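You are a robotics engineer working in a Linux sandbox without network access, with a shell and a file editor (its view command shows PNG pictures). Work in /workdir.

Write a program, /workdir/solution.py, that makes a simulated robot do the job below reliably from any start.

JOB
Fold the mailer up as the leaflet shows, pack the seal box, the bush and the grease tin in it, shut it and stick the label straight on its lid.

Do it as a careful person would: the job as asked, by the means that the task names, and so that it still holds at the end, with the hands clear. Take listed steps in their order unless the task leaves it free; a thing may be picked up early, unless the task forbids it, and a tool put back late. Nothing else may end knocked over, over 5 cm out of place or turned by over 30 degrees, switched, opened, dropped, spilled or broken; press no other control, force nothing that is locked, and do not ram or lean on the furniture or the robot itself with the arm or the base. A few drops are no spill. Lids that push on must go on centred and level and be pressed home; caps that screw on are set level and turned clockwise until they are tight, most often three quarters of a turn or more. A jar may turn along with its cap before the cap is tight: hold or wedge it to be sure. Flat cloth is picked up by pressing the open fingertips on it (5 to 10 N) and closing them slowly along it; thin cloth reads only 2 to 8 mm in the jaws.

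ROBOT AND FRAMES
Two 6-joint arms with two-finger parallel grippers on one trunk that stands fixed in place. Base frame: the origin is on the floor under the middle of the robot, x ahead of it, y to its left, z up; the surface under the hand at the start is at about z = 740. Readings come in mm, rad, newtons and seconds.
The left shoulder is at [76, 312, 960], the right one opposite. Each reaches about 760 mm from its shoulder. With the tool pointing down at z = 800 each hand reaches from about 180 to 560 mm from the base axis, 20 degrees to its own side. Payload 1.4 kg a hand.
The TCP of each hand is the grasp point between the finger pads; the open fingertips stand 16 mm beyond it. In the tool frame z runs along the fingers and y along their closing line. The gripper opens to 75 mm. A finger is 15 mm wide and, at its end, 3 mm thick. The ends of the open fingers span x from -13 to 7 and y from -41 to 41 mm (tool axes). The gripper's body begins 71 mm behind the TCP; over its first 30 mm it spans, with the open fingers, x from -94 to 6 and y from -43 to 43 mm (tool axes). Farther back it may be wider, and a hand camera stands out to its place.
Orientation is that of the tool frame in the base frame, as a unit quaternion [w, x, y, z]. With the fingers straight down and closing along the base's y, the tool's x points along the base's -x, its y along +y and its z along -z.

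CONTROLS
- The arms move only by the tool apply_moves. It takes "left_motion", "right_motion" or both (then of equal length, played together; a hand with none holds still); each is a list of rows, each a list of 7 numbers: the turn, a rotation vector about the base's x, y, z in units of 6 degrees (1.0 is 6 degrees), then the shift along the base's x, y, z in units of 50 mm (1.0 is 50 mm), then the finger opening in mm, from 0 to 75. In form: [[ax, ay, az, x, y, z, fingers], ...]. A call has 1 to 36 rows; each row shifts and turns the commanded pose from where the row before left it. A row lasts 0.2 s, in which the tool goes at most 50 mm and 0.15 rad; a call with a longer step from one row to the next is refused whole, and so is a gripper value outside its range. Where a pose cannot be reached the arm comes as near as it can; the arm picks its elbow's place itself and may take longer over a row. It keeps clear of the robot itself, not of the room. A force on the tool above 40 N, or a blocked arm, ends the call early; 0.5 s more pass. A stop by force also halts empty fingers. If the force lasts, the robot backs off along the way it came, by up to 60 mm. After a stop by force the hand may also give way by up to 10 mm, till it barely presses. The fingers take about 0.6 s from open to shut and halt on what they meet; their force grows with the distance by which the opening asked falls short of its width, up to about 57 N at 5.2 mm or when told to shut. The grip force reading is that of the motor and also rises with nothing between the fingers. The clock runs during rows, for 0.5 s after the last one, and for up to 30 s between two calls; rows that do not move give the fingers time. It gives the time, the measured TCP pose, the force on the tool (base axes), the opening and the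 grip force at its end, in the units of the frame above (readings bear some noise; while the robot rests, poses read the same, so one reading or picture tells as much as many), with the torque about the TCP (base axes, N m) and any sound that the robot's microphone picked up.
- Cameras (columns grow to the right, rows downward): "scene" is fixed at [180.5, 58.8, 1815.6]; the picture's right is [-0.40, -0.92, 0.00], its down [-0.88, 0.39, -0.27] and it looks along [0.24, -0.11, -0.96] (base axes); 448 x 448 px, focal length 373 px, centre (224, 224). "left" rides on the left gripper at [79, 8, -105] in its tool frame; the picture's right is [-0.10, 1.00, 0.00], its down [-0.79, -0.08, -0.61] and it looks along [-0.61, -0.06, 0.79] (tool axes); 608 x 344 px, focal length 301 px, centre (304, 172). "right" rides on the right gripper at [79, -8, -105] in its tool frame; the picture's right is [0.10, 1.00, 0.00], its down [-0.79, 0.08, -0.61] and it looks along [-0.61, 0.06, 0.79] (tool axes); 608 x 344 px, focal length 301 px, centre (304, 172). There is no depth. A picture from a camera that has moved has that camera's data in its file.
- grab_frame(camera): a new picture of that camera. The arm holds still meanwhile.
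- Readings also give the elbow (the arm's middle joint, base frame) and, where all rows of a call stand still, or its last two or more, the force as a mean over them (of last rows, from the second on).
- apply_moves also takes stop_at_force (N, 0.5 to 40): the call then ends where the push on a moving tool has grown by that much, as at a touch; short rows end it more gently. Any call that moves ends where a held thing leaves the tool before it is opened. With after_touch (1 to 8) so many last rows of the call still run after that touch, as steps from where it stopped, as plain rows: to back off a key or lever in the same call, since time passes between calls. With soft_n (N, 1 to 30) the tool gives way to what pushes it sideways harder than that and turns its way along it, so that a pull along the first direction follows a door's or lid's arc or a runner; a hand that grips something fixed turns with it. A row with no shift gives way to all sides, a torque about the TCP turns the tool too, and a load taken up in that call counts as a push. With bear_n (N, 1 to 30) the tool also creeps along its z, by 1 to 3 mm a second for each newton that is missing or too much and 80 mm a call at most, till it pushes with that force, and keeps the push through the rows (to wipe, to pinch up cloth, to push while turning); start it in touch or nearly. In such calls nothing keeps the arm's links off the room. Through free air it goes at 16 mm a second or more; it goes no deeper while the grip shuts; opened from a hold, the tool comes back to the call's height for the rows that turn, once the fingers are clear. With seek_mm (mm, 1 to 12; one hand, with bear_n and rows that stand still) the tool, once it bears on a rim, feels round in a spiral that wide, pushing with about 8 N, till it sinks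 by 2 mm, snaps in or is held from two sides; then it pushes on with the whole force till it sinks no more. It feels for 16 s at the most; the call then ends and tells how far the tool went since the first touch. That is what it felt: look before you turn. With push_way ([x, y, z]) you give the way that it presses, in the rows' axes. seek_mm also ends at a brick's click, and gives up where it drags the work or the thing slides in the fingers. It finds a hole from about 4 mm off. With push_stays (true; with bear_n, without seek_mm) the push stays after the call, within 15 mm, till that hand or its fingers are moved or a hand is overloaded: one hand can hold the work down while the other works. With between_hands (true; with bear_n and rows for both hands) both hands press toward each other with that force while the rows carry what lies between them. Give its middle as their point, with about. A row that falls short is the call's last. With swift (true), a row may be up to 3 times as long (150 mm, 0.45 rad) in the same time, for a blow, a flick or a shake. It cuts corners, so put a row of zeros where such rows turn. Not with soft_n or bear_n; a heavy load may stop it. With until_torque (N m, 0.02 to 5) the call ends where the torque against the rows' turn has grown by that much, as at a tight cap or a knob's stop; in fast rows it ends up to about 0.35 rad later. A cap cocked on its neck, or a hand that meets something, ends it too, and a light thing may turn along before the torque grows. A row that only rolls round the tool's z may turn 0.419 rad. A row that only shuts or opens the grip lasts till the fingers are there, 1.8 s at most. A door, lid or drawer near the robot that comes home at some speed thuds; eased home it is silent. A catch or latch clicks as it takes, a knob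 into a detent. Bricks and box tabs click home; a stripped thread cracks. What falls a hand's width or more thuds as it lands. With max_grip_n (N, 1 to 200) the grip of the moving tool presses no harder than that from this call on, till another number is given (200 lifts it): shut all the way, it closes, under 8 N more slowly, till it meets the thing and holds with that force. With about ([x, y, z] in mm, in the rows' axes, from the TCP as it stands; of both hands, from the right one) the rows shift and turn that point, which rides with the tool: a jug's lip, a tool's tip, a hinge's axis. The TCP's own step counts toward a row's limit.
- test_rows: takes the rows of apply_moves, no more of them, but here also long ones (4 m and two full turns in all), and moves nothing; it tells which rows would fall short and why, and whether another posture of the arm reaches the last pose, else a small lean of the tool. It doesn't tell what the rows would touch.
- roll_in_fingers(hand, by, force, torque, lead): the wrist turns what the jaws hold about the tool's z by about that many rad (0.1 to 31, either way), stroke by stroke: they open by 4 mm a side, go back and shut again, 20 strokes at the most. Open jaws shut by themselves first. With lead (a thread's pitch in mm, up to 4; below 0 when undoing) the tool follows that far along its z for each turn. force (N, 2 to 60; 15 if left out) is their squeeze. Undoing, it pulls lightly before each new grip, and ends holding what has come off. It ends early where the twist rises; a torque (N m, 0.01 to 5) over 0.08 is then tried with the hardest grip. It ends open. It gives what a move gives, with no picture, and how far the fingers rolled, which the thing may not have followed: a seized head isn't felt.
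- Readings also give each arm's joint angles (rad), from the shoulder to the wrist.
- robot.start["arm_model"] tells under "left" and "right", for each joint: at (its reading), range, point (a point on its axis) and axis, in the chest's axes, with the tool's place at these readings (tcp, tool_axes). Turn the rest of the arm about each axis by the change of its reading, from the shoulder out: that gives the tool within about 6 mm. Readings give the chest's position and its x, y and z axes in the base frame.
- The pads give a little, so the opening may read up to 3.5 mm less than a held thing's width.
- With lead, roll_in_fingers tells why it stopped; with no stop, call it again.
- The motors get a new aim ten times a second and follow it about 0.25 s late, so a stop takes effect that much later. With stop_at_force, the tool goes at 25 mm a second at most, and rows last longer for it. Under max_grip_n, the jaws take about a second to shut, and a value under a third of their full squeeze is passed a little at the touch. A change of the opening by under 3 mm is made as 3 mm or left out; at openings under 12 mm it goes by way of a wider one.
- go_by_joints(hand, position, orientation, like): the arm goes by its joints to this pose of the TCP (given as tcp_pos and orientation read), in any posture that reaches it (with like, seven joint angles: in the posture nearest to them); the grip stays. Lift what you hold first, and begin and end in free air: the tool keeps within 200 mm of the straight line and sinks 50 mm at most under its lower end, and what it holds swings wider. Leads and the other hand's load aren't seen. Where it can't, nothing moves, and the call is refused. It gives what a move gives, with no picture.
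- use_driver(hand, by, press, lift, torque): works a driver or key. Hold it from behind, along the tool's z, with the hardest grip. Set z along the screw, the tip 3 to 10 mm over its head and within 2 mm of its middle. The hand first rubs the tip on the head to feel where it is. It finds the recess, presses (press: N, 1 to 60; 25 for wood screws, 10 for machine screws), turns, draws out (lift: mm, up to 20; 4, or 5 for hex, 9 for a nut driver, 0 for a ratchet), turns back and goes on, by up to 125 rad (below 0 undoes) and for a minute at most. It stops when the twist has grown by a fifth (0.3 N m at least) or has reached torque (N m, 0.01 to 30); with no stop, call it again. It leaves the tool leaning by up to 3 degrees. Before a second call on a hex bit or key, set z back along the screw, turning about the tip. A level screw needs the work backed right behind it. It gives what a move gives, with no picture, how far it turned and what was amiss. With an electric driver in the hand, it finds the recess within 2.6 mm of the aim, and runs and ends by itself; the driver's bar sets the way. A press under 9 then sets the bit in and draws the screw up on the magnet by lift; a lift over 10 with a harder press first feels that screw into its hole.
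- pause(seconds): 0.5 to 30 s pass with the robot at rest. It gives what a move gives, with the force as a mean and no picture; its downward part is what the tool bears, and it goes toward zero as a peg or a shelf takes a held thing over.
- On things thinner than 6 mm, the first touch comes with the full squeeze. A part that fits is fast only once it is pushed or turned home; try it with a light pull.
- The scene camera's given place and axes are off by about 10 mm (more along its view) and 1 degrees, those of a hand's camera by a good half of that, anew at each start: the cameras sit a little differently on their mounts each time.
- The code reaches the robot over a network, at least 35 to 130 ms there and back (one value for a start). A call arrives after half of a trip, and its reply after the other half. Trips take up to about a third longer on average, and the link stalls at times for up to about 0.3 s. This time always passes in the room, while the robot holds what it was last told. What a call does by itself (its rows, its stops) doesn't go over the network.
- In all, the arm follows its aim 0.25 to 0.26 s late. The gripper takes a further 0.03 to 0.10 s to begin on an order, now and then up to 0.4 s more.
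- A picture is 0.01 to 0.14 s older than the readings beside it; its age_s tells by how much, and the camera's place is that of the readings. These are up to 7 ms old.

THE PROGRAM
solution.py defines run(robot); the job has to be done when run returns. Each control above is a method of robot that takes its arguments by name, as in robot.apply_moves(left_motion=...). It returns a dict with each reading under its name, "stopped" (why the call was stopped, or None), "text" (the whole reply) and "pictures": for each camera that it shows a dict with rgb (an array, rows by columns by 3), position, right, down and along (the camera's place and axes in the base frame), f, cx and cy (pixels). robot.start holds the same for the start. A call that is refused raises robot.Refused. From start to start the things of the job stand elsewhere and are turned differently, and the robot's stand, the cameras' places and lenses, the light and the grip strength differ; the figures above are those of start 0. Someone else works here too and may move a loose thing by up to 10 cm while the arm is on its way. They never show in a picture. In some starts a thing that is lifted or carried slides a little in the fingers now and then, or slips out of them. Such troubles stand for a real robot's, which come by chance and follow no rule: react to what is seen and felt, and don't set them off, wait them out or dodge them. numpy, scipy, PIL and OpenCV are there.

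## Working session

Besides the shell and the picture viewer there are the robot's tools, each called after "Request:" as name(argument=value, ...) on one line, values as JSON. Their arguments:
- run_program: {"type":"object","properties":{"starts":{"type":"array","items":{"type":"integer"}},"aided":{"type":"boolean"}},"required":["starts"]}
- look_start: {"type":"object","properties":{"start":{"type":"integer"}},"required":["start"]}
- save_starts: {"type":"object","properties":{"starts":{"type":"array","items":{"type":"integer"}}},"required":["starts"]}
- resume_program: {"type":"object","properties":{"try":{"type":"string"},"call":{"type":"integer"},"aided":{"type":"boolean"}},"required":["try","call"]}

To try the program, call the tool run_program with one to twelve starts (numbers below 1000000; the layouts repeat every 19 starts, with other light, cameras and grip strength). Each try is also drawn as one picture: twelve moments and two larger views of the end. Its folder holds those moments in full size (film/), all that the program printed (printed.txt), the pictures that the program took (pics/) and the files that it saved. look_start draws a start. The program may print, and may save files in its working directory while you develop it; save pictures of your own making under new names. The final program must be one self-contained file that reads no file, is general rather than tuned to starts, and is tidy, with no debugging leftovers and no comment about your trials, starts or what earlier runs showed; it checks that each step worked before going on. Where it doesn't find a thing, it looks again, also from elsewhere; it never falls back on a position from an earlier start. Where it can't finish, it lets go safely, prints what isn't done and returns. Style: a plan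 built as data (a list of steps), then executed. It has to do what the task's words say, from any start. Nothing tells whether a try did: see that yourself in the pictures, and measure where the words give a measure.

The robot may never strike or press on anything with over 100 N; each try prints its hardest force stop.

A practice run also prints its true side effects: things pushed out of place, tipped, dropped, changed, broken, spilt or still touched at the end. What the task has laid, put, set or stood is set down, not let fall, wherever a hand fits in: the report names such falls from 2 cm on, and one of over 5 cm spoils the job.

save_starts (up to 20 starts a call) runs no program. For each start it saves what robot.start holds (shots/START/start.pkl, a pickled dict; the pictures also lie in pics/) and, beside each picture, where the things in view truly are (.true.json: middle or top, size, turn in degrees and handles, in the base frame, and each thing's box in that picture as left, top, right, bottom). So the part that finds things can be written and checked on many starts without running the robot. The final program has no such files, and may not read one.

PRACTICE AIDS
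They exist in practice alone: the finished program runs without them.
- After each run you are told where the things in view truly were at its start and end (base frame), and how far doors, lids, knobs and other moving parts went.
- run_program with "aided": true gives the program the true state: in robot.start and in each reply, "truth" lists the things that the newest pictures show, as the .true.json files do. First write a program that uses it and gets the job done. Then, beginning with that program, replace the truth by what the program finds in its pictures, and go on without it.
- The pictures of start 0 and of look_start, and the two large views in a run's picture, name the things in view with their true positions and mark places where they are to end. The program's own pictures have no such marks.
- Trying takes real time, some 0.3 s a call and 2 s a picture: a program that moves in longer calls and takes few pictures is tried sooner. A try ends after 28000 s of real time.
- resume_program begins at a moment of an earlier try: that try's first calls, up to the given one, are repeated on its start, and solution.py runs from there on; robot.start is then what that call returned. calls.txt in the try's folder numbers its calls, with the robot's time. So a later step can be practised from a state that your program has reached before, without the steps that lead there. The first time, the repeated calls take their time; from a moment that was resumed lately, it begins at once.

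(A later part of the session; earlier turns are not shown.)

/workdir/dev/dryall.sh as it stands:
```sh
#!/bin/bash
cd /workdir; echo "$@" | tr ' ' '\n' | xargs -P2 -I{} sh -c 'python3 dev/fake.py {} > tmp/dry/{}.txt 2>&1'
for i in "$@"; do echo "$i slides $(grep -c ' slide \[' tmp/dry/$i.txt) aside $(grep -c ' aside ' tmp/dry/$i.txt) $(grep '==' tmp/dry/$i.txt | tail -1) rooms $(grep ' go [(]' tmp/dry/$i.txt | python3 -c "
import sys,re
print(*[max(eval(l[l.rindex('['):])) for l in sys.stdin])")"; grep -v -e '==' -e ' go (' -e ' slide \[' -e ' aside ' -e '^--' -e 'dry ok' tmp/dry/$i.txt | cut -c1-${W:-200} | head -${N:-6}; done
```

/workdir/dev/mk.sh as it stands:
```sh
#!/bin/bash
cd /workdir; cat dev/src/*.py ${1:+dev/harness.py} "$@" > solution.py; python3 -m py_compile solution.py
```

Request:
resume_program(try="runs/074_start6", call=424, aided=true)

```text
start 6: the program ran to its end; ended at 1036 s after 171 calls; force stops 0; side effects: none; picture: runs/083_start6/film.png
truly, at the start (base frame, mm): mailer middle [253.0, -95.0, 741.0], turned -60.0 degrees; seal box middle [448.0, 298.0, 748.0], turned 79.0 degrees; mailer inside top [257.0, -93.0, 743.0], turned -60.0 degrees; bush middle [199.0, 301.0, 749.0], turned -67.0 degrees; grease tin middle [327.0, 217.0, 749.0], turned -26.0 degrees; label middle [356.0, -367.0, 815.0], turned -59.0 degrees; mailer back wall middle [326.0, -53.0, 741.0], turned to -0.0 degrees (shut 90.0, open 0.0); mailer right back ear middle [380.0, -151.0, 741.0], turned to 0.0 degrees (shut 90.0, open 0.0); mailer right outer wall middle [313.0, -199.0, 741.0], turned to -0.0 degrees (shut 90.0, open 0.0); mailer right wall top middle [329.0, -228.0, 741.0], turned to 0.0 degrees (shut 90.0, open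 0.0); mailer front wall middle [181.0, -136.0, 741.0], turned to 0.0 degrees (shut 90.0, open 0.0); mailer right front ear middle [237.0, -232.0, 741.0], turned to -0.0 degrees (shut 90.0, open 0.0); mailer right inner wall middle [345.0, -256.0, 741.0], turned to 0.0 degrees (shut 90.0, open 0.0); mailer right lid wing middle [447.0, -100.0, 741.0], turned to 0.0 degrees (shut 90.0, open 0.0); mailer lid middle [397.0, -13.0, 741.0], turned to -0.0 degrees (shut 90.0, open 0.0); mailer left back ear middle [270.0, 43.0, 741.0], turned to 0.0 degrees (shut 90.0, open 0.0)
truly, at the end (base frame, mm): mailer middle [426.0, 127.0, 741.0], turned -83.0 degrees; mailer inside top [430.0, 127.0, 743.0], turned -83.0 degrees; bush middle [199.0, 301.0, 749.0], turned -67.0 degrees; grease tin middle [305.0, 485.0, 749.0], turned -42.0 degrees; label middle [356.0, -367.0, 815.0], turned -59.0 degrees; mailer left lid wing middle [483.0, 236.0, 852.0], turned to -0.0 degrees (shut 90.0, open 0.0); mailer right lid wing middle [510.0, 36.0, 852.0], turned to -2.3 degrees (shut 90.0, open 0.0); mailer right wall top middle [443.0, 1.0, 792.0], turned to 38.0 degrees (shut 90.0, open 0.0); mailer right inner wall middle [439.0, 28.0, 804.0], turned to 72.1 degrees (shut 90.0, open 0.0); mailer right outer wall middle [441.0, 19.0, 765.0], turned to 52.3 degrees (shut 90.0, open 0.0); mailer tuck flap middle [508.0, 137.0, 929.0], turned to -0.0 degrees (shut 90.0, open 0.0); mailer right front ear middle [398.0, 35.0, 776.0], turned to 89.8 degrees (shut 90.0, open 0.0); mailer left front ear middle [375.0, 205.0, 776.0], turned to 96.1 degrees (shut 90.0, open 0.0); mailer left back ear middle [450.0, 215.0, 773.0], turned to 96.8 degrees (shut 90.0, open 0.0); mailer right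 back ear middle [472.0, 44.0, 773.0], turned to 90.0 degrees (shut 90.0, open 0.0); mailer left wall top middle [406.0, 279.0, 742.0], turned to -0.0 degrees (shut 90.0, open 0.0)
truly, parts that move: mailer back wall turns from 90 (shut) to 0 (open) degrees: -0 at the start, -0 to 91.8 on the way, 91.8 at the end; mailer right back ear turns from 90 (shut) to 0 (open) degrees: 0 at the start, 0 to 98.5 on the way, 90 at the end; mailer right outer wall turns from 90 (shut) to 0 (open) degrees: -0 at the start, -0 to 91.7 on the way, 52.3 at the end; mailer right wall top turns from 90 (shut) to 0 (open) degrees: 0 at the start, 0 to 71.6 on the way, 38 at the end; mailer front wall turns from 90 (shut) to 0 (open) degrees: 0 at the start, 0 to 91.9 on the way, 71.7 at the end; mailer right front ear turns from 90 (shut) to 0 (open) degrees: -0 at the start, -0 to 106.2 on the way, 89.8 at the end; mailer right inner wall turns from 90 (shut) to 0 (open) degrees: 0 at the start, 0 to 121 on the way, 72.1 at the end; mailer right lid wing turns from 90 (shut) to 0 (open) degrees: 0 at the start, -2.4 to 11.3 on the way, -2.3 at the end
```

```bash
cd /workdir; cut -c1-140 runs/083_start6/log.txt | sed 's/ (\[.*//' | grep -v " l \["
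```

```text
   476 at [430 122 -83] err [-2.8  1.5  0.1] share 0.92 fw=-99/72 bw=-99/80 rfe=90/90 rbe=88/96 rlw=8/9 row=52/50 rwt=38/42 riw=72/69 
False
   492 watch fw=85.0/83.9 bw=81.8/85.5 w 75 32
   497 watch fw=90.9/89.5 bw=84.6/85.1 w 75 24
   502 watch fw=91.9/91.3 bw=88.5/88.1 w 75 20
   507 watch fw=90.4/89.6 bw=90.3/89.8 w 75 20
510 r [178  14 129] w 0 fw=90 bw=90 row=52 rwt=38 riw=71
513 r [69 -7 26] w 30 fw=91 bw=91 row=90 rwt=54 riw=101 rfe=90
516 r [ 78 -10   9] w 29 fw=91 bw=91 row=89 rwt=57 riw=108 rfe=90
519 r [82 -8  9] w 9 fw=91 bw=91 row=90 rwt=60 riw=120 rfe=90
522 r [81 -8 10] w 22 fw=91 bw=91 row=90 rwt=59 riw=113 rfe=90
525 r [74 -6 29] w 28 fw=91 bw=91 row=88 rwt=54 riw=102 rfe=90
528 r [82 -6 30] w 8 fw=91 bw=91 row=90 rwt=60 riw=120 rfe=90
531 r [ 83 -11  24] w 8 fw=91 bw=91 row=90 rwt=60 riw=119 rfe=90
534 r [ 84 -12  11] w 22 fw=91 bw=92 row=90 rwt=61 riw=115 rfe=90
537 r [ 79 -10  12] w 28 fw=91 bw=92 row=89 rwt=59 riw=109 rfe=90
540 r [82 -9 14] w 8 fw=91 bw=92 row=90 rwt=60 riw=120 rfe=90
543 r [ 82 -14   7] w 8 fw=91 bw=92 row=90 rwt=60 riw=120 rfe=90
546 r [ 86 -10   9] w 22 fw=91 bw=92 row=90 rwt=60 riw=118 rfe=90
549 r [76 -8 29] w 28 fw=91 bw=92 row=90 rwt=56 riw=104 rfe=90
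552 r [81 -7 30] w 8 fw=91 bw=92 row=90 rwt=59 riw=121 rfe=90
555 r [ 83 -12  23] w 9 fw=91 bw=92 row=90 rwt=60 riw=119 rfe=90
558 r [ 84 -11  13] w 22 fw=91 bw=92 row=90 rwt=60 riw=116 rfe=90
561 r [ 78 -10  13] w 28 fw=91 bw=92 row=90 rwt=58 riw=109 rfe=90
564 r [81 -9 13] w 8 fw=91 bw=92 row=90 rwt=60 riw=120 rfe=90
567 r [ 82 -15   3] w 9 fw=92 bw=92 row=90 rwt=61 riw=118 rfe=90
570 r [84 -8 11] w 22 fw=91 bw=92 row=90 rwt=61 riw=115 rfe=90
573 r [74 -7 30] w 28 fw=92 bw=92 row=89 rwt=56 riw=103 rfe=90
576 r [81 -6 30] w 8 fw=92 bw=92 row=90 rwt=58 riw=121 rfe=90
579 r [ 82 -11  23] w 9 fw=92 bw=92 row=90 rwt=60 riw=119 rfe=90
582 r [ 85 -12  12] w 22 fw=92 bw=92 row=90 rwt=60 riw=116 rfe=90
585 r [ 83 -11  90] w 22 fw=92 bw=92 row=52 rwt=38 riw=72 rfe=90
   595 at [426 127 -83] err [-1.8  1.6  0.7] share 0.91 fw=-99/71 bw=-99/82 rfe=90/88 rbe=90/93 rlw=-2/-2 row=52/51 rwt=38/42 riw=72/69 
False
```

```bash
cd /workdir; dev/mk.sh dev/x9.py; OMP_NUM_THREADS=1 FAST=1 N=4 dev/dryall.sh 5 9
```

```text
5 slides 4 aside 4 == call 516 t=998 stick the label on ok rooms 19 47 24 24 24 62 38 36 41 31 43 24 41 21 36 35 35 36 46 36 50 28
9 slides 3 aside 2 == call 485 t=945 stick the label on ok rooms 51 39 17 34 34 21 21 46 17 24 21 21 54 39 39 39 39 31 56 42 40 28
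```

Request:
run_program(starts=[2,3,4,5,6,7,9,11,13,14,15,18], aided=true)

```text
start 2: the program ran to its end; ended at 1796 s after 938 calls; force stops 0; side effects: none; picture: runs/084_start2/film.png
truly, at the start (base frame, mm): mailer middle [431.0, 134.0, 741.0], turned -86.0 degrees; seal box middle [308.0, 402.0, 748.0], turned -155.0 degrees; mailer inside top [435.0, 135.0, 743.0], turned -86.0 degrees; bush middle [572.0, 328.0, 749.0], turned 164.0 degrees; grease tin middle [525.0, 404.0, 749.0], turned -95.0 degrees; label middle [466.0, -234.0, 815.0], turned -88.0 degrees; mailer left front ear middle [341.0, 239.0, 741.0], turned to -0.0 degrees (shut 90.0, open 0.0); mailer right front ear middle [357.0, 18.0, 741.0], turned to -0.0 degrees (shut 90.0, open 0.0); mailer left inner wall middle [417.0, 320.0, 741.0], turned to 0.0 degrees (shut 90.0, open 0.0); mailer left wall top middle [420.0, 287.0, 741.0], turned to 0.0 degrees (shut 90.0, open 0.0); mailer left outer wall middle [422.0, 255.0, 741.0], turned to -0.0 degrees (shut 90.0, open 0.0); mailer front wall middle [348.0, 128.0, 741.0], turned to 0.0 degrees (shut 90.0, open 0.0); mailer right outer wall middle [440.0, 14.0, 741.0], turned to -0.0 degrees (shut 90.0, open 0.0); mailer right wall top middle [442.0, -19.0, 741.0], turned to 0.0 degrees (shut 90.0, open 0.0); mailer right inner wall middle [445.0, -51.0, 741.0], turned to 0.0 degrees (shut 90.0, open 0.0); mailer left back ear middle [505.0, 251.0, 741.0], turned to 0.0 degrees (shut 90.0, open 0.0)
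truly, at the end (base frame, mm): mailer middle [533.0, 214.0, 741.0], turned -58.0 degrees; seal box middle [551.0, 192.0, 751.0], turned -145.0 degrees; mailer inside top [536.0, 216.0, 743.0], turned -58.0 degrees; bush middle [495.0, 228.0, 752.0], turned -167.0 degrees; label middle [466.0, -234.0, 815.0], turned -88.0 degrees; mailer left lid wing middle [489.0, 281.0, 816.0], turned to 88.9 degrees (shut 90.0, open 0.0); mailer left wall top middle [486.0, 288.0, 801.0], turned to 81.9 degrees (shut 90.0, open 0.0); mailer left outer wall middle [484.0, 291.0, 771.0], turned to 89.6 degrees (shut 90.0, open 0.0); mailer tuck flap middle [492.0, 189.0, 846.0], turned to 79.8 degrees (shut 90.0, open 0.0); label feeder middle [503.0, -233.0, 777.0], turned -88.0 degrees; mailer lid middle [544.0, 221.0, 832.0], turned to 53.1 degrees (shut 90.0, open 0.0); mailer front wall middle [487.0, 186.0, 771.0], turned to 90.6 degrees (shut 90.0, open 0.0); mailer back wall middle [579.0, 243.0, 771.0], turned to 89.6 degrees (shut 90.0, open 0.0); mailer right wall top middle [580.0, 140.0, 801.0], turned to 85.9 degrees (shut 90.0, open 0.0); mailer right outer wall middle [581.0, 137.0, 771.0], turned to 89.5 degrees (shut 90.0, open 0.0)
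truly, parts that move: mailer left front ear turns from 90 (shut) to 0 (open) degrees: -0 at the start, -0 to 162.4 on the way, 89.5 at the end; mailer right front ear turns from 90 (shut) to 0 (open) degrees: -0 at the start, -0 to 162.1 on the way, 89.5 at the end; mailer left inner wall turns from 90 (shut) to 0 (open) degrees: 0 at the start, 0 to 108.5 on the way, 97.3 at the end; mailer left wall top turns from 90 (shut) to 0 (open) degrees: 0 at the start, -0.1 to 98 on the way, 81.9 at the end; mailer left outer wall turns from 90 (shut) to 0 (open) degrees: -0 at the start, -0.2 to 90.6 on the way, 89.6 at the end; mailer front wall turns from 90 (shut) to 0 (open) degrees: 0 at the start, 0 to 123.2 on the way, 90.6 at the end; mailer right outer wall turns from 90 (shut) to 0 (open) degrees: -0 at the start, -0 to 90.5 on the way, 89.5 at the end; mailer right wall top turns from 90 (shut) to 0 (open) degrees: 0 at the start, -0.7 to 98 on the way, 85.9 at the end

start 3: the program ran to its end; ended at 955 s after 510 calls; force stops 1, the hardest at 40 N; side effects: none; picture: runs/084_start3/film.png
truly, at the start (base frame, mm): mailer middle [245.0, 94.0, 741.0], turned -115.0 degrees; seal box middle [281.0, 374.0, 748.0], turned 87.0 degrees; mailer inside top [248.0, 93.0, 743.0], turned -115.0 degrees; bush middle [366.0, 400.0, 749.0], turned -15.0 degrees; grease tin middle [502.0, 329.0, 749.0], turned 42.0 degrees; label middle [472.0, -247.0, 815.0], turned -105.0 degrees; mailer back wall middle [320.0, 59.0, 741.0], turned to -0.0 degrees (shut 90.0, open 0.0); mailer right back ear middle [272.0, -41.0, 741.0], turned to 0.0 degrees (shut 90.0, open 0.0); mailer right outer wall middle [193.0, -15.0, 741.0], turned to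 -0.0 degrees (shut 90.0, open 0.0); mailer right wall top middle [179.0, -44.0, 741.0], turned to 0.0 degrees (shut 90.0, open 0.0); mailer right lid wing middle [352.0, -68.0, 741.0], turned to 0.0 degrees (shut 90.0, open 0.0); mailer lid middle [394.0, 24.0, 741.0], turned to -0.0 degrees (shut 90.0, open 0.0); mailer left inner wall middle [324.0, 262.0, 741.0], turned to 0.0 degrees (shut 90.0, open 0.0); mailer left wall top middle [310.0, 233.0, 741.0], turned to 0.0 degrees (shut 90.0, open 0.0); mailer right inner wall middle [165.0, -74.0, 741.0], turned to 0.0 degrees (shut 90.0, open 0.0); mailer front wall middle [169.0, 130.0, 741.0], turned to 0.0 degrees (shut 90.0, open 0.0)
truly, at the end (base frame, mm): mailer middle [406.0, 92.0, 786.0], turned -84.0 degrees; label middle [472.0, -247.0, 815.0], turned -105.0 degrees; mailer left inner wall middle [395.0, 277.0, 791.0], turned to 1.3 degrees (shut 90.0, open 0.0); mailer left wall top middle [395.0, 245.0, 789.0], turned to 1.2 degrees (shut 90.0, open 0.0); mailer left front ear middle [403.0, 179.0, 839.0], turned to 89.7 degrees (shut 90.0, open 0.0); mailer left outer wall middle [397.0, 212.0, 787.0], turned to 4.1 degrees (shut 90.0, open 0.0); mailer left back ear middle [448.0, 183.0, 773.0], turned to 90.5 degrees (shut 90.0, open 0.0); label feeder middle [509.0, -257.0, 777.0], turned -105.0 degrees; mailer front wall middle [393.0, 90.0, 853.0], turned to 71.2 degrees (shut 90.0, open 0.0); mailer left lid wing middle [533.0, 205.0, 779.0], turned to 9.9 degrees (shut 90.0, open 0.0); mailer back wall middle [465.0, 98.0, 750.0], turned to 72.6 degrees (shut 90.0, open 0.0); mailer lid middle [543.0, 105.0, 775.0], turned to 0.0 degrees (shut 90.0, open 0.0); mailer right wall top middle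 [460.0, -31.0, 814.0], turned to 33.6 degrees (shut 90.0, open 0.0); mailer right front ear middle [420.0, 3.0, 838.0], turned to 85.7 degrees (shut 90.0, open 0.0); mailer right outer wall middle [436.0, -15.0, 799.0], turned to 52.1 degrees (shut 90.0, open 0.0); mailer right inner wall middle [468.0, -3.0, 822.0], turned to 73.3 degrees (shut 90.0, open 0.0)
truly, parts that move: mailer back wall turns from 90 (shut) to 0 (open) degrees: -0 at the start, -0 to 139.4 on the way, 72.6 at the end; mailer right back ear turns from 90 (shut) to 0 (open) degrees: 0 at the start, -6.7 to 172 on the way, 88.1 at the end; mailer right outer wall turns from 90 (shut) to 0 (open) degrees: -0 at the start, -0 to 90.7 on the way, 52.1 at the end; mailer right wall top turns from 90 (shut) to 0 (open) degrees: 0 at the start, -0.1 to 60.5 on the way, 33.6 at the end; mailer right lid wing turns from 90 (shut) to 0 (open) degrees: 0 at the start, -7 to 0.1 on the way, -5.6 at the end; mailer lid turns from 90 (shut) to 0 (open) degrees: -0 at the start, -1.2 to 6.1 on the way, 0 at the end; mailer left inner wall turns from 90 (shut) to 0 (open) degrees: 0 at the start, 0 to 1.3 on the way, 1.3 at the end; mailer left wall top turns from 90 (shut) to 0 (open) degrees: 0 at the start, -0.2 to 1.9 on the way, 1.2 at the end

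start 4: the program ran to its end; ended at 1308 s after 672 calls; force stops 0; side effects: none; picture: runs/084_start4/film.png
truly, at the start (base frame, mm): mailer middle [431.0, 57.0, 741.0], turned -80.0 degrees; seal box middle [625.0, 282.0, 748.0], turned -85.0 degrees; mailer inside top [435.0, 58.0, 743.0], turned -80.0 degrees; bush middle [502.0, 363.0, 749.0], turned -80.0 degrees; grease tin middle [606.0, 395.0, 749.0], turned 91.0 degrees; label middle [601.0, -332.0, 815.0], turned -90.0 degrees; mailer left inner wall middle [398.0, 240.0, 741.0], turned to 0.0 degrees (shut 90.0, open 0.0); mailer left wall top middle [403.0, 208.0, 741.0], turned to 0.0 degrees (shut 90.0, open 0.0); mailer right front ear middle [371.0, -67.0, 741.0], turned to -0.0 degrees (shut 90.0, open 0.0); mailer left outer wall middle [409.0, 176.0, 741.0], turned to -0.0 degrees (shut 90.0, open 0.0); mailer front wall middle [350.0, 42.0, 741.0], turned to 0.0 degrees (shut 90.0, open 0.0); mailer left front ear middle [330.0, 151.0, 741.0], turned to -0.0 degrees (shut 90.0, open 0.0); mailer left back ear middle [492.0, 181.0, 741.0], turned to 0.0 degrees (shut 90.0, open 0.0); mailer right outer wall middle [453.0, -61.0, 741.0], turned to -0.0 degrees (shut 90.0, open 0.0); mailer right wall top middle [459.0, -94.0, 741.0], turned to 0.0 degrees (shut 90.0, open 0.0); mailer right inner wall middle [465.0, -125.0, 741.0], turned to 0.0 degrees (shut 90.0, open 0.0)
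truly, at the end (base frame, mm): label middle [470.0, 10.0, 801.0], turned -75.0 degrees; mailer left wall top middle [438.0, 117.0, 801.0], turned to 83.2 degrees (shut 90.0, open 0.0); mailer left inner wall middle [439.0, 113.0, 772.0], turned to 96.1 degrees (shut 90.0, open 0.0); mailer lid middle [463.0, 33.0, 798.0], turned to 91.5 degrees (shut 90.0, open 0.0); label feeder middle [639.0, -333.0, 777.0], turned -90.0 degrees; mailer front wall middle [410.0, 18.0, 771.0], turned to 89.4 degrees (shut 90.0, open 0.0); mailer tuck flap middle [413.0, 19.0, 770.0], turned to 88.1 degrees (shut 90.0, open 0.0); mailer right wall top middle [486.0, -52.0, 801.0], turned to 82.1 degrees (shut 90.0, open 0.0); mailer back wall middle [513.0, 47.0, 771.0], turned to 91.0 degrees (shut 90.0, open 0.0); mailer right outer wall middle [487.0, -55.0, 771.0], turned to 89.6 degrees (shut 90.0, open 0.0); mailer right inner wall middle [485.0, -48.0, 772.0], turned to 97.1 degrees (shut 90.0, open 0.0); mailer right lid wing middle [484.0, -43.0, 777.0], turned to 91.0 degrees (shut 90.0, open 0.0)
truly, parts that move: mailer left inner wall turns from 90 (shut) to 0 (open) degrees: 0 at the start, 0 to 106.9 on the way, 96.1 at the end; mailer left wall top turns from 90 (shut) to 0 (open) degrees: 0 at the start, 0 to 98 on the way, 83.2 at the end; mailer right front ear turns from 90 (shut) to 0 (open) degrees: -0 at the start, -0 to 165.7 on the way, 89.5 at the end; mailer left outer wall turns from 90 (shut) to 0 (open) degrees: -0 at the start, -0 to 90.6 on the way, 89.6 at the end; mailer front wall turns from 90 (shut) to 0 (open) degrees: 0 at the start, 0 to 127.1 on the way, 89.4 at the end; mailer left front ear turns from 90 (shut) to 0 (open) degrees: -0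 at the start, -0 to 166.5 on the way, 89.5 at the end; mailer left back ear turns from 90 (shut) to 0 (open) degrees: 0 at the start, -4.5 to 169.1 on the way, 89.5 at the end; mailer right outer wall turns from 90 (shut) to 0 (open) degrees: -0 at the start, -0 to 90.7 on the way, 89.6 at the end

start 5: the program ran to its end; ended at 1443 s after 725 calls; force stops 3, the hardest at 71 N; side effects: none; picture: runs/084_start5/film.png
truly, at the start (base frame, mm): mailer middle [440.0, -51.0, 741.0], turned -91.0 degrees; seal box middle [476.0, 268.0, 748.0], turned -32.0 degrees; mailer inside top [444.0, -51.0, 743.0], turned -91.0 degrees; bush middle [608.0, 206.0, 749.0], turned 171.0 degrees; grease tin middle [608.0, 294.0, 749.0], turned -75.0 degrees; label middle [626.0, -426.0, 815.0], turned -94.0 degrees; mailer front wall middle [357.0, -50.0, 741.0], turned to 0.0 degrees (shut 90.0, open 0.0); mailer right front ear middle [357.0, -161.0, 741.0], turned to -0.0 degrees (shut 90.0, open 0.0); mailer left front ear middle [359.0, 61.0, 741.0], turned to -0.0 degrees (shut 90.0, open 0.0); mailer right outer wall middle [439.0, -171.0, 741.0], turned to -0.0 degrees (shut 90.0, open 0.0); mailer right wall top middle [438.0, -204.0, 741.0], turned to 0.0 degrees (shut 90.0, open 0.0); mailer left outer wall middle [441.0, 70.0, 741.0], turned to -0.0 degrees (shut 90.0, open 0.0); mailer right inner wall middle [438.0, -236.0, 741.0], turned to 0.0 degrees (shut 90.0, open 0.0); mailer left wall top middle [442.0, 103.0, 741.0], turned to 0.0 degrees (shut 90.0, open 0.0); mailer back wall middle [524.0, -51.0, 741.0], turned to -0.0 degrees (shut 90.0, open 0.0); mailer right back ear middle [521.0, -163.0, 741.0], turned to 0.0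 degrees (shut 90.0, open 0.0)
truly, at the end (base frame, mm): mailer middle [473.0, 83.0, 741.0], turned -90.0 degrees; seal box middle [443.0, 456.0, 748.0], turned 24.0 degrees; mailer inside top [477.0, 83.0, 743.0], turned -90.0 degrees; bush middle [366.0, 515.0, 749.0], turned -167.0 degrees; grease tin middle [366.0, 339.0, 749.0], turned -60.0 degrees; label middle [626.0, -426.0, 815.0], turned -94.0 degrees; mailer left inner wall middle [473.0, 268.0, 742.0], turned to 1.0 degrees (shut 90.0, open 0.0); mailer left front ear middle [434.0, 167.0, 775.0], turned to 96.8 degrees (shut 90.0, open 0.0); mailer left wall top middle [473.0, 236.0, 742.0], turned to -0.1 degrees (shut 90.0, open 0.0); mailer left outer wall middle [473.0, 203.0, 742.0], turned to 0.0 degrees (shut 90.0, open 0.0); mailer left lid wing middle [547.0, 184.0, 852.0], turned to 6.8 degrees (shut 90.0, open 0.0); mailer left back ear middle [510.0, 167.0, 774.0], turned to 98.5 degrees (shut 90.0, open 0.0); mailer front wall middle [411.0, 83.0, 769.0], turned to 73.3 degrees (shut 90.0, open 0.0); mailer right inner wall middle [474.0, -62.0, 785.0], turned to 73.1 degrees (shut 90.0, open 0.0); mailer right wall top middle [474.0, -69.0, 756.0], turned to 23.2 degrees (shut 90.0, open 0.0); mailer tuck flap middle [567.0, 83.0, 927.0], turned to -0.0 degrees (shut 90.0, open 0.0)
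truly, parts that move: mailer front wall turns from 90 (shut) to 0 (open) degrees: 0 at the start, 0 to 123.7 on the way, 73.3 at the end; mailer right front ear turns from 90 (shut) to 0 (open) degrees: -0 at the start, -0 to 162.8 on the way, 32.3 at the end; mailer left front ear turns from 90 (shut) to 0 (open) degrees: -0 at the start, -0 to 167.7 on the way, 96.8 at the end; mailer right outer wall turns from 90 (shut) to 0 (open) degrees: -0 at the start, -0.1 to 90.7 on the way, 12 at the end; mailer right wall top turns from 90 (shut) to 0 (open) degrees: 0 at the start, -0.2 to 97.1 on the way, 23.2 at the end; mailer left outer wall turns from 90 (shut) to 0 (open) degrees: -0 at the start, -0 to 0.8 on the way, 0 at the end; mailer right inner wall turns from 90 (shut) to 0 (open) degrees: 0 at the start, 0 to 132.9 on the way, 73.1 at the end; mailer left wall top turns from 90 (shut) to 0 (open) degrees: 0 at the start, -0.1 to 0.7 on the way, -0.1 at the end

start 6: the program ran to its end; ended at 1905 s after 1027 calls; force stops 2, the hardest at 40 N; side effects: none; picture: runs/084_start6/film.png
truly, at the start (base frame, mm): mailer middle [253.0, -95.0, 741.0], turned -60.0 degrees; seal box middle [448.0, 298.0, 748.0], turned 79.0 degrees; mailer inside top [257.0, -93.0, 743.0], turned -60.0 degrees; bush middle [199.0, 301.0, 749.0], turned -67.0 degrees; grease tin middle [327.0, 217.0, 749.0], turned -26.0 degrees; label middle [356.0, -367.0, 815.0], turned -59.0 degrees; mailer back wall middle [326.0, -53.0, 741.0], turned to -0.0 degrees (shut 90.0, open 0.0); mailer right back ear middle [380.0, -151.0, 741.0], turned to 0.0 degrees (shut 90.0, open 0.0); mailer right outer wall middle [313.0, -199.0, 741.0], turned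 to -0.0 degrees (shut 90.0, open 0.0); mailer right wall top middle [329.0, -228.0, 741.0], turned to 0.0 degrees (shut 90.0, open 0.0); mailer front wall middle [181.0, -136.0, 741.0], turned to 0.0 degrees (shut 90.0, open 0.0); mailer right front ear middle [237.0, -232.0, 741.0], turned to -0.0 degrees (shut 90.0, open 0.0); mailer right inner wall middle [345.0, -256.0, 741.0], turned to 0.0 degrees (shut 90.0, open 0.0); mailer right lid wing middle [447.0, -100.0, 741.0], turned to 0.0 degrees (shut 90.0, open 0.0); mailer lid middle [397.0, -13.0, 741.0], turned to -0.0 degrees (shut 90.0, open 0.0); mailer left back ear middle [270.0, 43.0, 741.0], turned to 0.0 degrees (shut 90.0, open 0.0)
truly, at the end (base frame, mm): label middle [356.0, -367.0, 815.0], turned -59.0 degrees; label feeder middle [388.0, -348.0, 777.0], turned -59.0 degrees; mailer lid middle [463.0, 83.0, 798.0], turned to 91.3 degrees (shut 90.0, open 0.0); mailer front wall middle [412.0, 62.0, 771.0], turned to 89.4 degrees (shut 90.0, open 0.0); mailer tuck flap middle [415.0, 63.0, 770.0], turned to 88.3 degrees (shut 90.0, open 0.0); mailer back wall middle [511.0, 104.0, 771.0], turned to 91.1 degrees (shut 90.0, open 0.0); mailer right wall top middle [497.0, 3.0, 801.0], turned to 82.2 degrees (shut 90.0, open 0.0); mailer right lid wing middle [494.0, 11.0, 777.0], turned to 91.0 degrees (shut 90.0, open 0.0); mailer right inner wall middle [495.0, 6.0, 772.0], turned to 97.1 degrees (shut 90.0, open 0.0); brass silencer middle [697.0, 456.0, 759.0], turned -65.0 degrees; mailer right outer wall middle [498.0, 0.0, 771.0], turned to 89.6 degrees (shut 90.0, open 0.0)
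truly, parts that move: mailer back wall turns from 90 (shut) to 0 (open) degrees: -0 at the start, -0 to 140.3 on the way, 91.1 at the end; mailer right back ear turns from 90 (shut) to 0 (open) degrees: 0 at the start, -8.7 to 172 on the way, 89.5 at the end; mailer right outer wall turns from 90 (shut) to 0 (open) degrees: -0 at the start, -0 to 91.1 on the way, 89.6 at the end; mailer right wall top turns from 90 (shut) to 0 (open) degrees: 0 at the start, -0.1 to 82.3 on the way, 82.2 at the end; mailer front wall turns from 90 (shut) to 0 (open) degrees: 0 at the start, 0 to 119.7 on the way, 89.4 at the end; mailer right front ear turns from 90 (shut) to 0 (open) degrees: -0 at the start, -0 to 162.8 on the way, 89.5 at the end; mailer right inner wall turns from 90 (shut) to 0 (open) degrees: 0 at the start, 0 to 110.7 on the way, 97.1 at the end; mailer right lid wing turns from 90 (shut) to 0 (open) degrees: 0 at the start, -1.6 to 155.6 on the way, 91 at the end

start 7: the program ran to its end; ended at 965 s after 523 calls; force stops 1, the hardest at 40 N; side effects: none; picture: runs/084_start7/film.png
truly, at the start (base frame, mm): mailer middle [326.0, 69.0, 741.0], turned -79.0 degrees; seal box middle [505.0, 410.0, 748.0], turned -81.0 degrees; mailer inside top [329.0, 70.0, 743.0], turned -79.0 degrees; bush middle [534.0, 494.0, 749.0], turned 18.0 degrees; grease tin middle [247.0, 401.0, 749.0], turned -107.0 degrees; label middle [462.0, -152.0, 815.0], turned -78.0 degrees; mailer front wall middle [244.0, 52.0, 741.0], turned to 0.0 degrees (shut 90.0, open 0.0); mailer right front ear middle [267.0, -56.0, 741.0], turned to -0.0 degrees (shut 90.0, open 0.0); mailer right outer wall middle [350.0, -49.0, 741.0], turned to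 -0.0 degrees (shut 90.0, open 0.0); mailer left inner wall middle [289.0, 251.0, 741.0], turned to 0.0 degrees (shut 90.0, open 0.0); mailer left front ear middle [223.0, 161.0, 741.0], turned to -0.0 degrees (shut 90.0, open 0.0); mailer right wall top middle [356.0, -81.0, 741.0], turned to 0.0 degrees (shut 90.0, open 0.0); mailer back wall middle [408.0, 86.0, 741.0], turned to -0.0 degrees (shut 90.0, open 0.0); mailer left outer wall middle [302.0, 187.0, 741.0], turned to -0.0 degrees (shut 90.0, open 0.0); mailer left wall top middle [295.0, 219.0, 741.0], turned to 0.0 degrees (shut 90.0, open 0.0); mailer right back ear middle [428.0, -24.0, 741.0], turned to 0.0 degrees (shut 90.0, open 0.0)
truly, at the end (base frame, mm): mailer middle [289.0, 90.0, 794.0], turned -86.0 degrees; mailer inside top [292.0, 91.0, 790.0], turned -86.0 degrees; bush middle [534.0, 494.0, 749.0], turned 18.0 degrees; grease tin middle [394.0, 477.0, 749.0], turned -38.0 degrees; label middle [479.0, -155.0, 815.0], turned -83.0 degrees; mailer left inner wall middle [283.0, 276.0, 796.0], turned to 1.3 degrees (shut 90.0, open 0.0); mailer left outer wall middle [282.0, 211.0, 794.0], turned to 3.9 degrees (shut 90.0, open 0.0); mailer left front ear middle [305.0, 177.0, 839.0], turned to 96.5 degrees (shut 90.0, open 0.0); mailer left back ear middle [324.0, 181.0, 766.0], turned to 90.0 degrees (shut 90.0, open 0.0); mailer left lid wing middle [407.0, 200.0, 748.0], turned to 11.0 degrees (shut 90.0, open 0.0); mailer front wall middle [301.0, 91.0, 860.0], turned to 76.4 degrees (shut 90.0, open 0.0); mailer back wall middle [333.0, 94.0, 742.0], turned to 76.0 degrees (shut 90.0, open 0.0); label feeder middle [500.0, -145.0, 777.0], turned -80.0 degrees; mailer lid middle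 [414.0, 100.0, 744.0], turned to -0.1 degrees (shut 90.0, open 0.0); mailer right wall top middle [347.0, -32.0, 807.0], turned to 33.6 degrees (shut 90.0, open 0.0); mailer right outer wall middle [320.0, -16.0, 800.0], turned to 52.5 degrees (shut 90.0, open 0.0)
truly, parts that move: mailer front wall turns from 90 (shut) to 0 (open) degrees: 0 at the start, 0 to 127.2 on the way, 76.4 at the end; mailer right front ear turns from 90 (shut) to 0 (open) degrees: -0 at the start, -0 to 167.6 on the way, 86.1 at the end; mailer right outer wall turns from 90 (shut) to 0 (open) degrees: -0 at the start, -0 to 90.7 on the way, 52.5 at the end; mailer left inner wall turns from 90 (shut) to 0 (open) degrees: 0 at the start, -0.1 to 1.3 on the way, 1.3 at the end; mailer left front ear turns from 90 (shut) to 0 (open) degrees: -0 at the start, -2 to 168.5 on the way, 96.5 at the end; mailer right wall top turns from 90 (shut) to 0 (open) degrees: 0 at the start, -0.2 to 60.3 on the way, 33.6 at the end; mailer back wall turns from 90 (shut) to 0 (open) degrees: -0 at the start, -0 to 138.8 on the way, 76 at the end; mailer left outer wall turns from 90 (shut) to 0 (open) degrees: -0 at the start, -0 to 16.5 on the way, 3.9 at the end

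start 9: the program ran to its end; ended at 1519 s after 786 calls; force stops 0; side effects: none; picture: runs/084_start9/film.png
truly, at the start (base frame, mm): mailer middle [344.0, -46.0, 741.0], turned -99.0 degrees; seal box middle [583.0, 313.0, 748.0], turned -49.0 degrees; mailer inside top [348.0, -47.0, 743.0], turned -99.0 degrees; bush middle [458.0, 408.0, 749.0], turned 137.0 degrees; grease tin middle [574.0, 220.0, 749.0], turned -135.0 degrees; label middle [553.0, -253.0, 815.0], turned -79.0 degrees; mailer right outer wall middle [325.0, -165.0, 741.0], turned to -0.0 degrees (shut 90.0, open 0.0); mailer front wall middle [262.0, -33.0, 741.0], turned to 0.0 degrees (shut 90.0, open 0.0); mailer back wall middle [427.0, -60.0, 741.0], turned to -0.0 degrees (shut 90.0, open 0.0); mailer right front ear middle [245.0, -143.0, 741.0], turned to -0.0 degrees (shut 90.0, open 0.0); mailer right wall top middle [319.0, -198.0, 741.0], turned to 0.0 degrees (shut 90.0, open 0.0); mailer right back ear middle [407.0, -169.0, 741.0], turned to 0.0 degrees (shut 90.0, open 0.0); mailer right inner wall middle [314.0, -230.0, 741.0], turned to 0.0 degrees (shut 90.0, open 0.0); mailer left outer wall middle [363.0, 73.0, 741.0], turned to -0.0 degrees (shut 90.0, open 0.0); mailer left front ear middle [281.0, 77.0, 741.0], turned to -0.0 degrees (shut 90.0, open 0.0); mailer left back ear middle [443.0, 50.0, 741.0], turned to 0.0 degrees (shut 90.0, open 0.0)
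truly, at the end (base frame, mm): label middle [483.0, 37.0, 801.0], turned -76.0 degrees; mailer left wall top middle [450.0, 148.0, 801.0], turned to 81.7 degrees (shut 90.0, open 0.0); label feeder middle [590.0, -246.0, 777.0], turned -79.0 degrees; mailer lid middle [473.0, 63.0, 798.0], turned to 91.5 degrees (shut 90.0, open 0.0); mailer front wall middle [420.0, 49.0, 771.0], turned to 89.4 degrees (shut 90.0, open 0.0); mailer tuck flap middle [423.0, 50.0, 770.0], turned to 88.1 degrees (shut 90.0, open 0.0); mailer back wall middle [524.0, 77.0, 771.0], turned to 91.0 degrees (shut 90.0, open 0.0); mailer right wall top middle [496.0, -22.0, 801.0], turned to 83.2 degrees (shut 90.0, open 0.0); mailer right outer wall middle [497.0, -25.0, 771.0], turned to 89.6 degrees (shut 90.0, open 0.0); mailer right inner wall middle [495.0, -18.0, 772.0], turned to 96.1 degrees (shut 90.0, open 0.0); mailer right lid wing middle [495.0, -13.0, 777.0], turned to 91.6 degrees (shut 90.0, open 0.0)
truly, parts that move: mailer right outer wall turns from 90 (shut) to 0 (open) degrees: -0 at the start, -0 to 90.6 on the way, 89.6 at the end; mailer front wall turns from 90 (shut) to 0 (open) degrees: 0 at the start, 0 to 130.7 on the way, 89.4 at the end; mailer back wall turns from 90 (shut) to 0 (open) degrees: -0 at the start, -0 to 139.2 on the way, 91 at the end; mailer right front ear turns from 90 (shut) to 0 (open) degrees: -0 at the start, -0 to 167.7 on the way, 89.6 at the end; mailer right wall top turns from 90 (shut) to 0 (open) degrees: 0 at the start, -0.2 to 98 on the way, 83.2 at the end; mailer right back ear turns from 90 (shut) to 0 (open) degrees: 0 at the start, -6.7 to 172 on the way, 89.5 at the end; mailer right inner wall turns from 90 (shut)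 to 0 (open) degrees: 0 at the start, 0 to 110.4 on the way, 96.1 at the end; mailer left outer wall turns from 90 (shut) to 0 (open) degrees: -0 at the start, -0 to 90.6 on the way, 89.6 at the end

start 11: the program ran to its end; ended at 1468 s after 765 calls; force stops 0; side effects: none; picture: runs/084_start11/film.png
truly, at the start (base frame, mm): mailer middle [315.0, -137.0, 741.0], turned -127.0 degrees; seal box middle [242.0, 83.0, 748.0], turned -127.0 degrees; mailer inside top [319.0, -140.0, 743.0], turned -127.0 degrees; bush middle [480.0, 334.0, 749.0], turned -163.0 degrees; grease tin middle [254.0, 175.0, 749.0], turned 35.0 degrees; label middle [412.0, -445.0, 815.0], turned -55.0 degrees; mailer left front ear middle [317.0, 1.0, 741.0], turned to -0.0 degrees (shut 90.0, open 0.0); mailer right outer wall middle [242.0, -233.0, 741.0], turned to -0.0 degrees (shut 90.0, open 0.0); mailer right wall top middle [223.0, -259.0, 741.0], turned to 0.0 degrees (shut 90.0, open 0.0); mailer right back ear middle [314.0, -275.0, 741.0], turned to 0.0 degrees (shut 90.0, open 0.0); mailer right front ear middle [183.0, -176.0, 741.0], turned to -0.0 degrees (shut 90.0, open 0.0); mailer back wall middle [382.0, -188.0, 741.0], turned to -0.0 degrees (shut 90.0, open 0.0); mailer front wall middle [249.0, -87.0, 741.0], turned to 0.0 degrees (shut 90.0, open 0.0); mailer right inner wall middle [203.0, -285.0, 741.0], turned to 0.0 degrees (shut 90.0, open 0.0); mailer left outer wall middle [388.0, -41.0, 741.0], turned to -0.0 degrees (shut 90.0, open 0.0); mailer left wall top middle [408.0, -15.0, 741.0], turned to 0.0 degrees (shut 90.0, open 0.0)
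truly, at the end (base frame, mm): mailer middle [463.0, 65.0, 741.0], turned -68.0 degrees; label middle [476.0, 38.0, 800.0], turned -68.0 degrees; label feeder middle [443.0, -423.0, 777.0], turned -55.0 degrees; mailer left wall top middle [430.0, 146.0, 801.0], turned to 82.0 degrees (shut 90.0, open 0.0); mailer left inner wall middle [432.0, 143.0, 772.0], turned to 97.2 degrees (shut 90.0, open 0.0); mailer lid middle [464.0, 65.0, 799.0], turned to 90.9 degrees (shut 90.0, open 0.0); mailer tuck flap middle [416.0, 46.0, 771.0], turned to 88.7 degrees (shut 90.0, open 0.0); mailer front wall middle [413.0, 45.0, 771.0], turned to 89.4 degrees (shut 90.0, open 0.0); mailer back wall middle [513.0, 85.0, 771.0], turned to 91.0 degrees (shut 90.0, open 0.0); mailer right front ear middle [468.0, -28.0, 770.0], turned to 89.6 degrees (shut 90.0, open 0.0); mailer right wall top middle [496.0, -16.0, 801.0], turned to 82.9 degrees (shut 90.0, open 0.0); mailer right outer wall middle [498.0, -19.0, 771.0], turned to 89.6 degrees (shut 90.0, open 0.0); mailer right inner wall middle [495.0, -13.0, 772.0], turned to 96.4 degrees (shut 90.0, open 0.0); mailer right lid wing middle [494.0, -8.0, 777.0], turned to 89.7 degrees (shut 90.0, open 0.0)
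truly, parts that move: mailer left front ear turns from 90 (shut) to 0 (open) degrees: -0 at the start, -0 to 165.2 on the way, 89.5 at the end; mailer right outer wall turns from 90 (shut) to 0 (open) degrees: -0 at the start, -0 to 91.2 on the way, 89.6 at the end; mailer right wall top turns from 90 (shut) to 0 (open) degrees: 0 at the start, -0.2 to 98.7 on the way, 82.9 at the end; mailer right back ear turns from 90 (shut) to 0 (open) degrees: 0 at the start, -4.2 to 172 on the way, 89.5 at the end; mailer right front ear turns from 90 (shut) to 0 (open) degrees: -0 at the start, -0 to 167.3 on the way, 89.6 at the end; mailer back wall turns from 90 (shut) to 0 (open) degrees: -0 at the start, -0 to 137.6 on the way, 91 at the end; mailer front wall turns from 90 (shut) to 0 (open) degrees: 0 at the start, 0 to 127.2 on the way, 89.4 at the end; mailer right inner wall turns from 90 (shut) to 0 (open) degrees: 0 at the start, 0 to 110.6 on the way, 96.4 at the end

start 13: the program ran to its end; ended at 1664 s after 910 calls; force stops 1, the hardest at 40 N; side effects: none; picture: runs/084_start13/film.png
truly, at the start (base frame, mm): mailer middle [260.0, 97.0, 741.0], turned -83.0 degrees; seal box middle [537.0, 340.0, 748.0], turned -95.0 degrees; mailer inside top [263.0, 97.0, 743.0], turned -83.0 degrees; bush middle [351.0, 343.0, 749.0], turned 130.0 degrees; grease tin middle [421.0, 273.0, 749.0], turned -163.0 degrees; label middle [384.0, -376.0, 815.0], turned -127.0 degrees; mailer right outer wall middle [274.0, -23.0, 741.0], turned to -0.0 degrees (shut 90.0, open 0.0); mailer right wall top middle [278.0, -55.0, 741.0], turned to 0.0 degrees (shut 90.0, open 0.0); mailer right inner wall middle [282.0, -87.0, 741.0],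 turned to 0.0 degrees (shut 90.0, open 0.0); mailer right front ear middle [192.0, -23.0, 741.0], turned to -0.0 degrees (shut 90.0, open 0.0); mailer right back ear middle [355.0, -3.0, 741.0], turned to 0.0 degrees (shut 90.0, open 0.0); mailer left inner wall middle [237.0, 281.0, 741.0], turned to 0.0 degrees (shut 90.0, open 0.0); mailer left back ear middle [327.0, 217.0, 741.0], turned to 0.0 degrees (shut 90.0, open 0.0); mailer left wall top middle [241.0, 249.0, 741.0], turned to 0.0 degrees (shut 90.0, open 0.0); mailer front wall middle [177.0, 87.0, 741.0], turned to 0.0 degrees (shut 90.0, open 0.0); mailer left lid wing middle [412.0, 218.0, 741.0], turned to 0.0 degrees (shut 90.0, open 0.0)
truly, at the end (base frame, mm): mailer middle [460.0, -21.0, 741.0], turned -94.0 degrees; seal box middle [399.0, 485.0, 748.0], turned -158.0 degrees; mailer inside top [464.0, -21.0, 743.0], turned -94.0 degrees; bush middle [287.0, 549.0, 749.0], turned 142.0 degrees; grease tin middle [540.0, 502.0, 749.0], turned -154.0 degrees; label middle [374.0, -384.0, 815.0], turned -121.0 degrees; label feeder middle [406.0, -404.0, 777.0], turned -121.0 degrees; mailer right wall top middle [452.0, -148.0, 791.0], turned to 49.7 degrees (shut 90.0, open 0.0); mailer left inner wall middle [471.0, 164.0, 742.0], turned to -0.0 degrees (shut 90.0, open 0.0); mailer right inner wall middle [454.0, -119.0, 801.0], turned to 65.6 degrees (shut 90.0, open 0.0); mailer right front ear middle [415.0, -106.0, 775.0], turned to 89.5 degrees (shut 90.0, open 0.0); mailer left wall top middle [469.0, 132.0, 742.0], turned to 0.1 degrees (shut 90.0, open 0.0); mailer right outer wall middle [453.0, -130.0, 765.0], turned to 51.5 degrees (shut 90.0, open 0.0); mailer left front ear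 middle [425.0, 65.0, 775.0], turned to 98.0 degrees (shut 90.0, open 0.0); mailer right lid wing middle [528.0, -126.0, 851.0], turned to -6.2 degrees (shut 90.0, open 0.0); mailer left outer wall middle [467.0, 99.0, 742.0], turned to 0.2 degrees (shut 90.0, open 0.0)
truly, parts that move: mailer right outer wall turns from 90 (shut) to 0 (open) degrees: -0 at the start, -0 to 91 on the way, 51.5 at the end; mailer right wall top turns from 90 (shut) to 0 (open) degrees: 0 at the start, -0.2 to 90.9 on the way, 49.7 at the end; mailer right inner wall turns from 90 (shut) to 0 (open) degrees: 0 at the start, 0 to 112.8 on the way, 65.6 at the end; mailer right front ear turns from 90 (shut) to 0 (open) degrees: -0 at the start, -0 to 165 on the way, 89.5 at the end; mailer right back ear turns from 90 (shut) to 0 (open) degrees: 0 at the start, -5.6 to 172 on the way, 89.5 at the end; mailer left inner wall turns from 90 (shut) to 0 (open) degrees: 0 at the start, 0 to 0.1 on the way, -0 at the end; mailer left back ear turns from 90 (shut) to 0 (open) degrees: 0 at the start, -11.9 to 172 on the way, 99.1 at the end; mailer left wall top turns from 90 (shut) to 0 (open) degrees: 0 at the start, -0.1 to 0.3 on the way, 0.1 at the end

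start 14: the program ran to its end; ended at 304 s after 171 calls; force stops 6, the hardest at 85 N; side effects: none; picture: runs/084_start14/film.png
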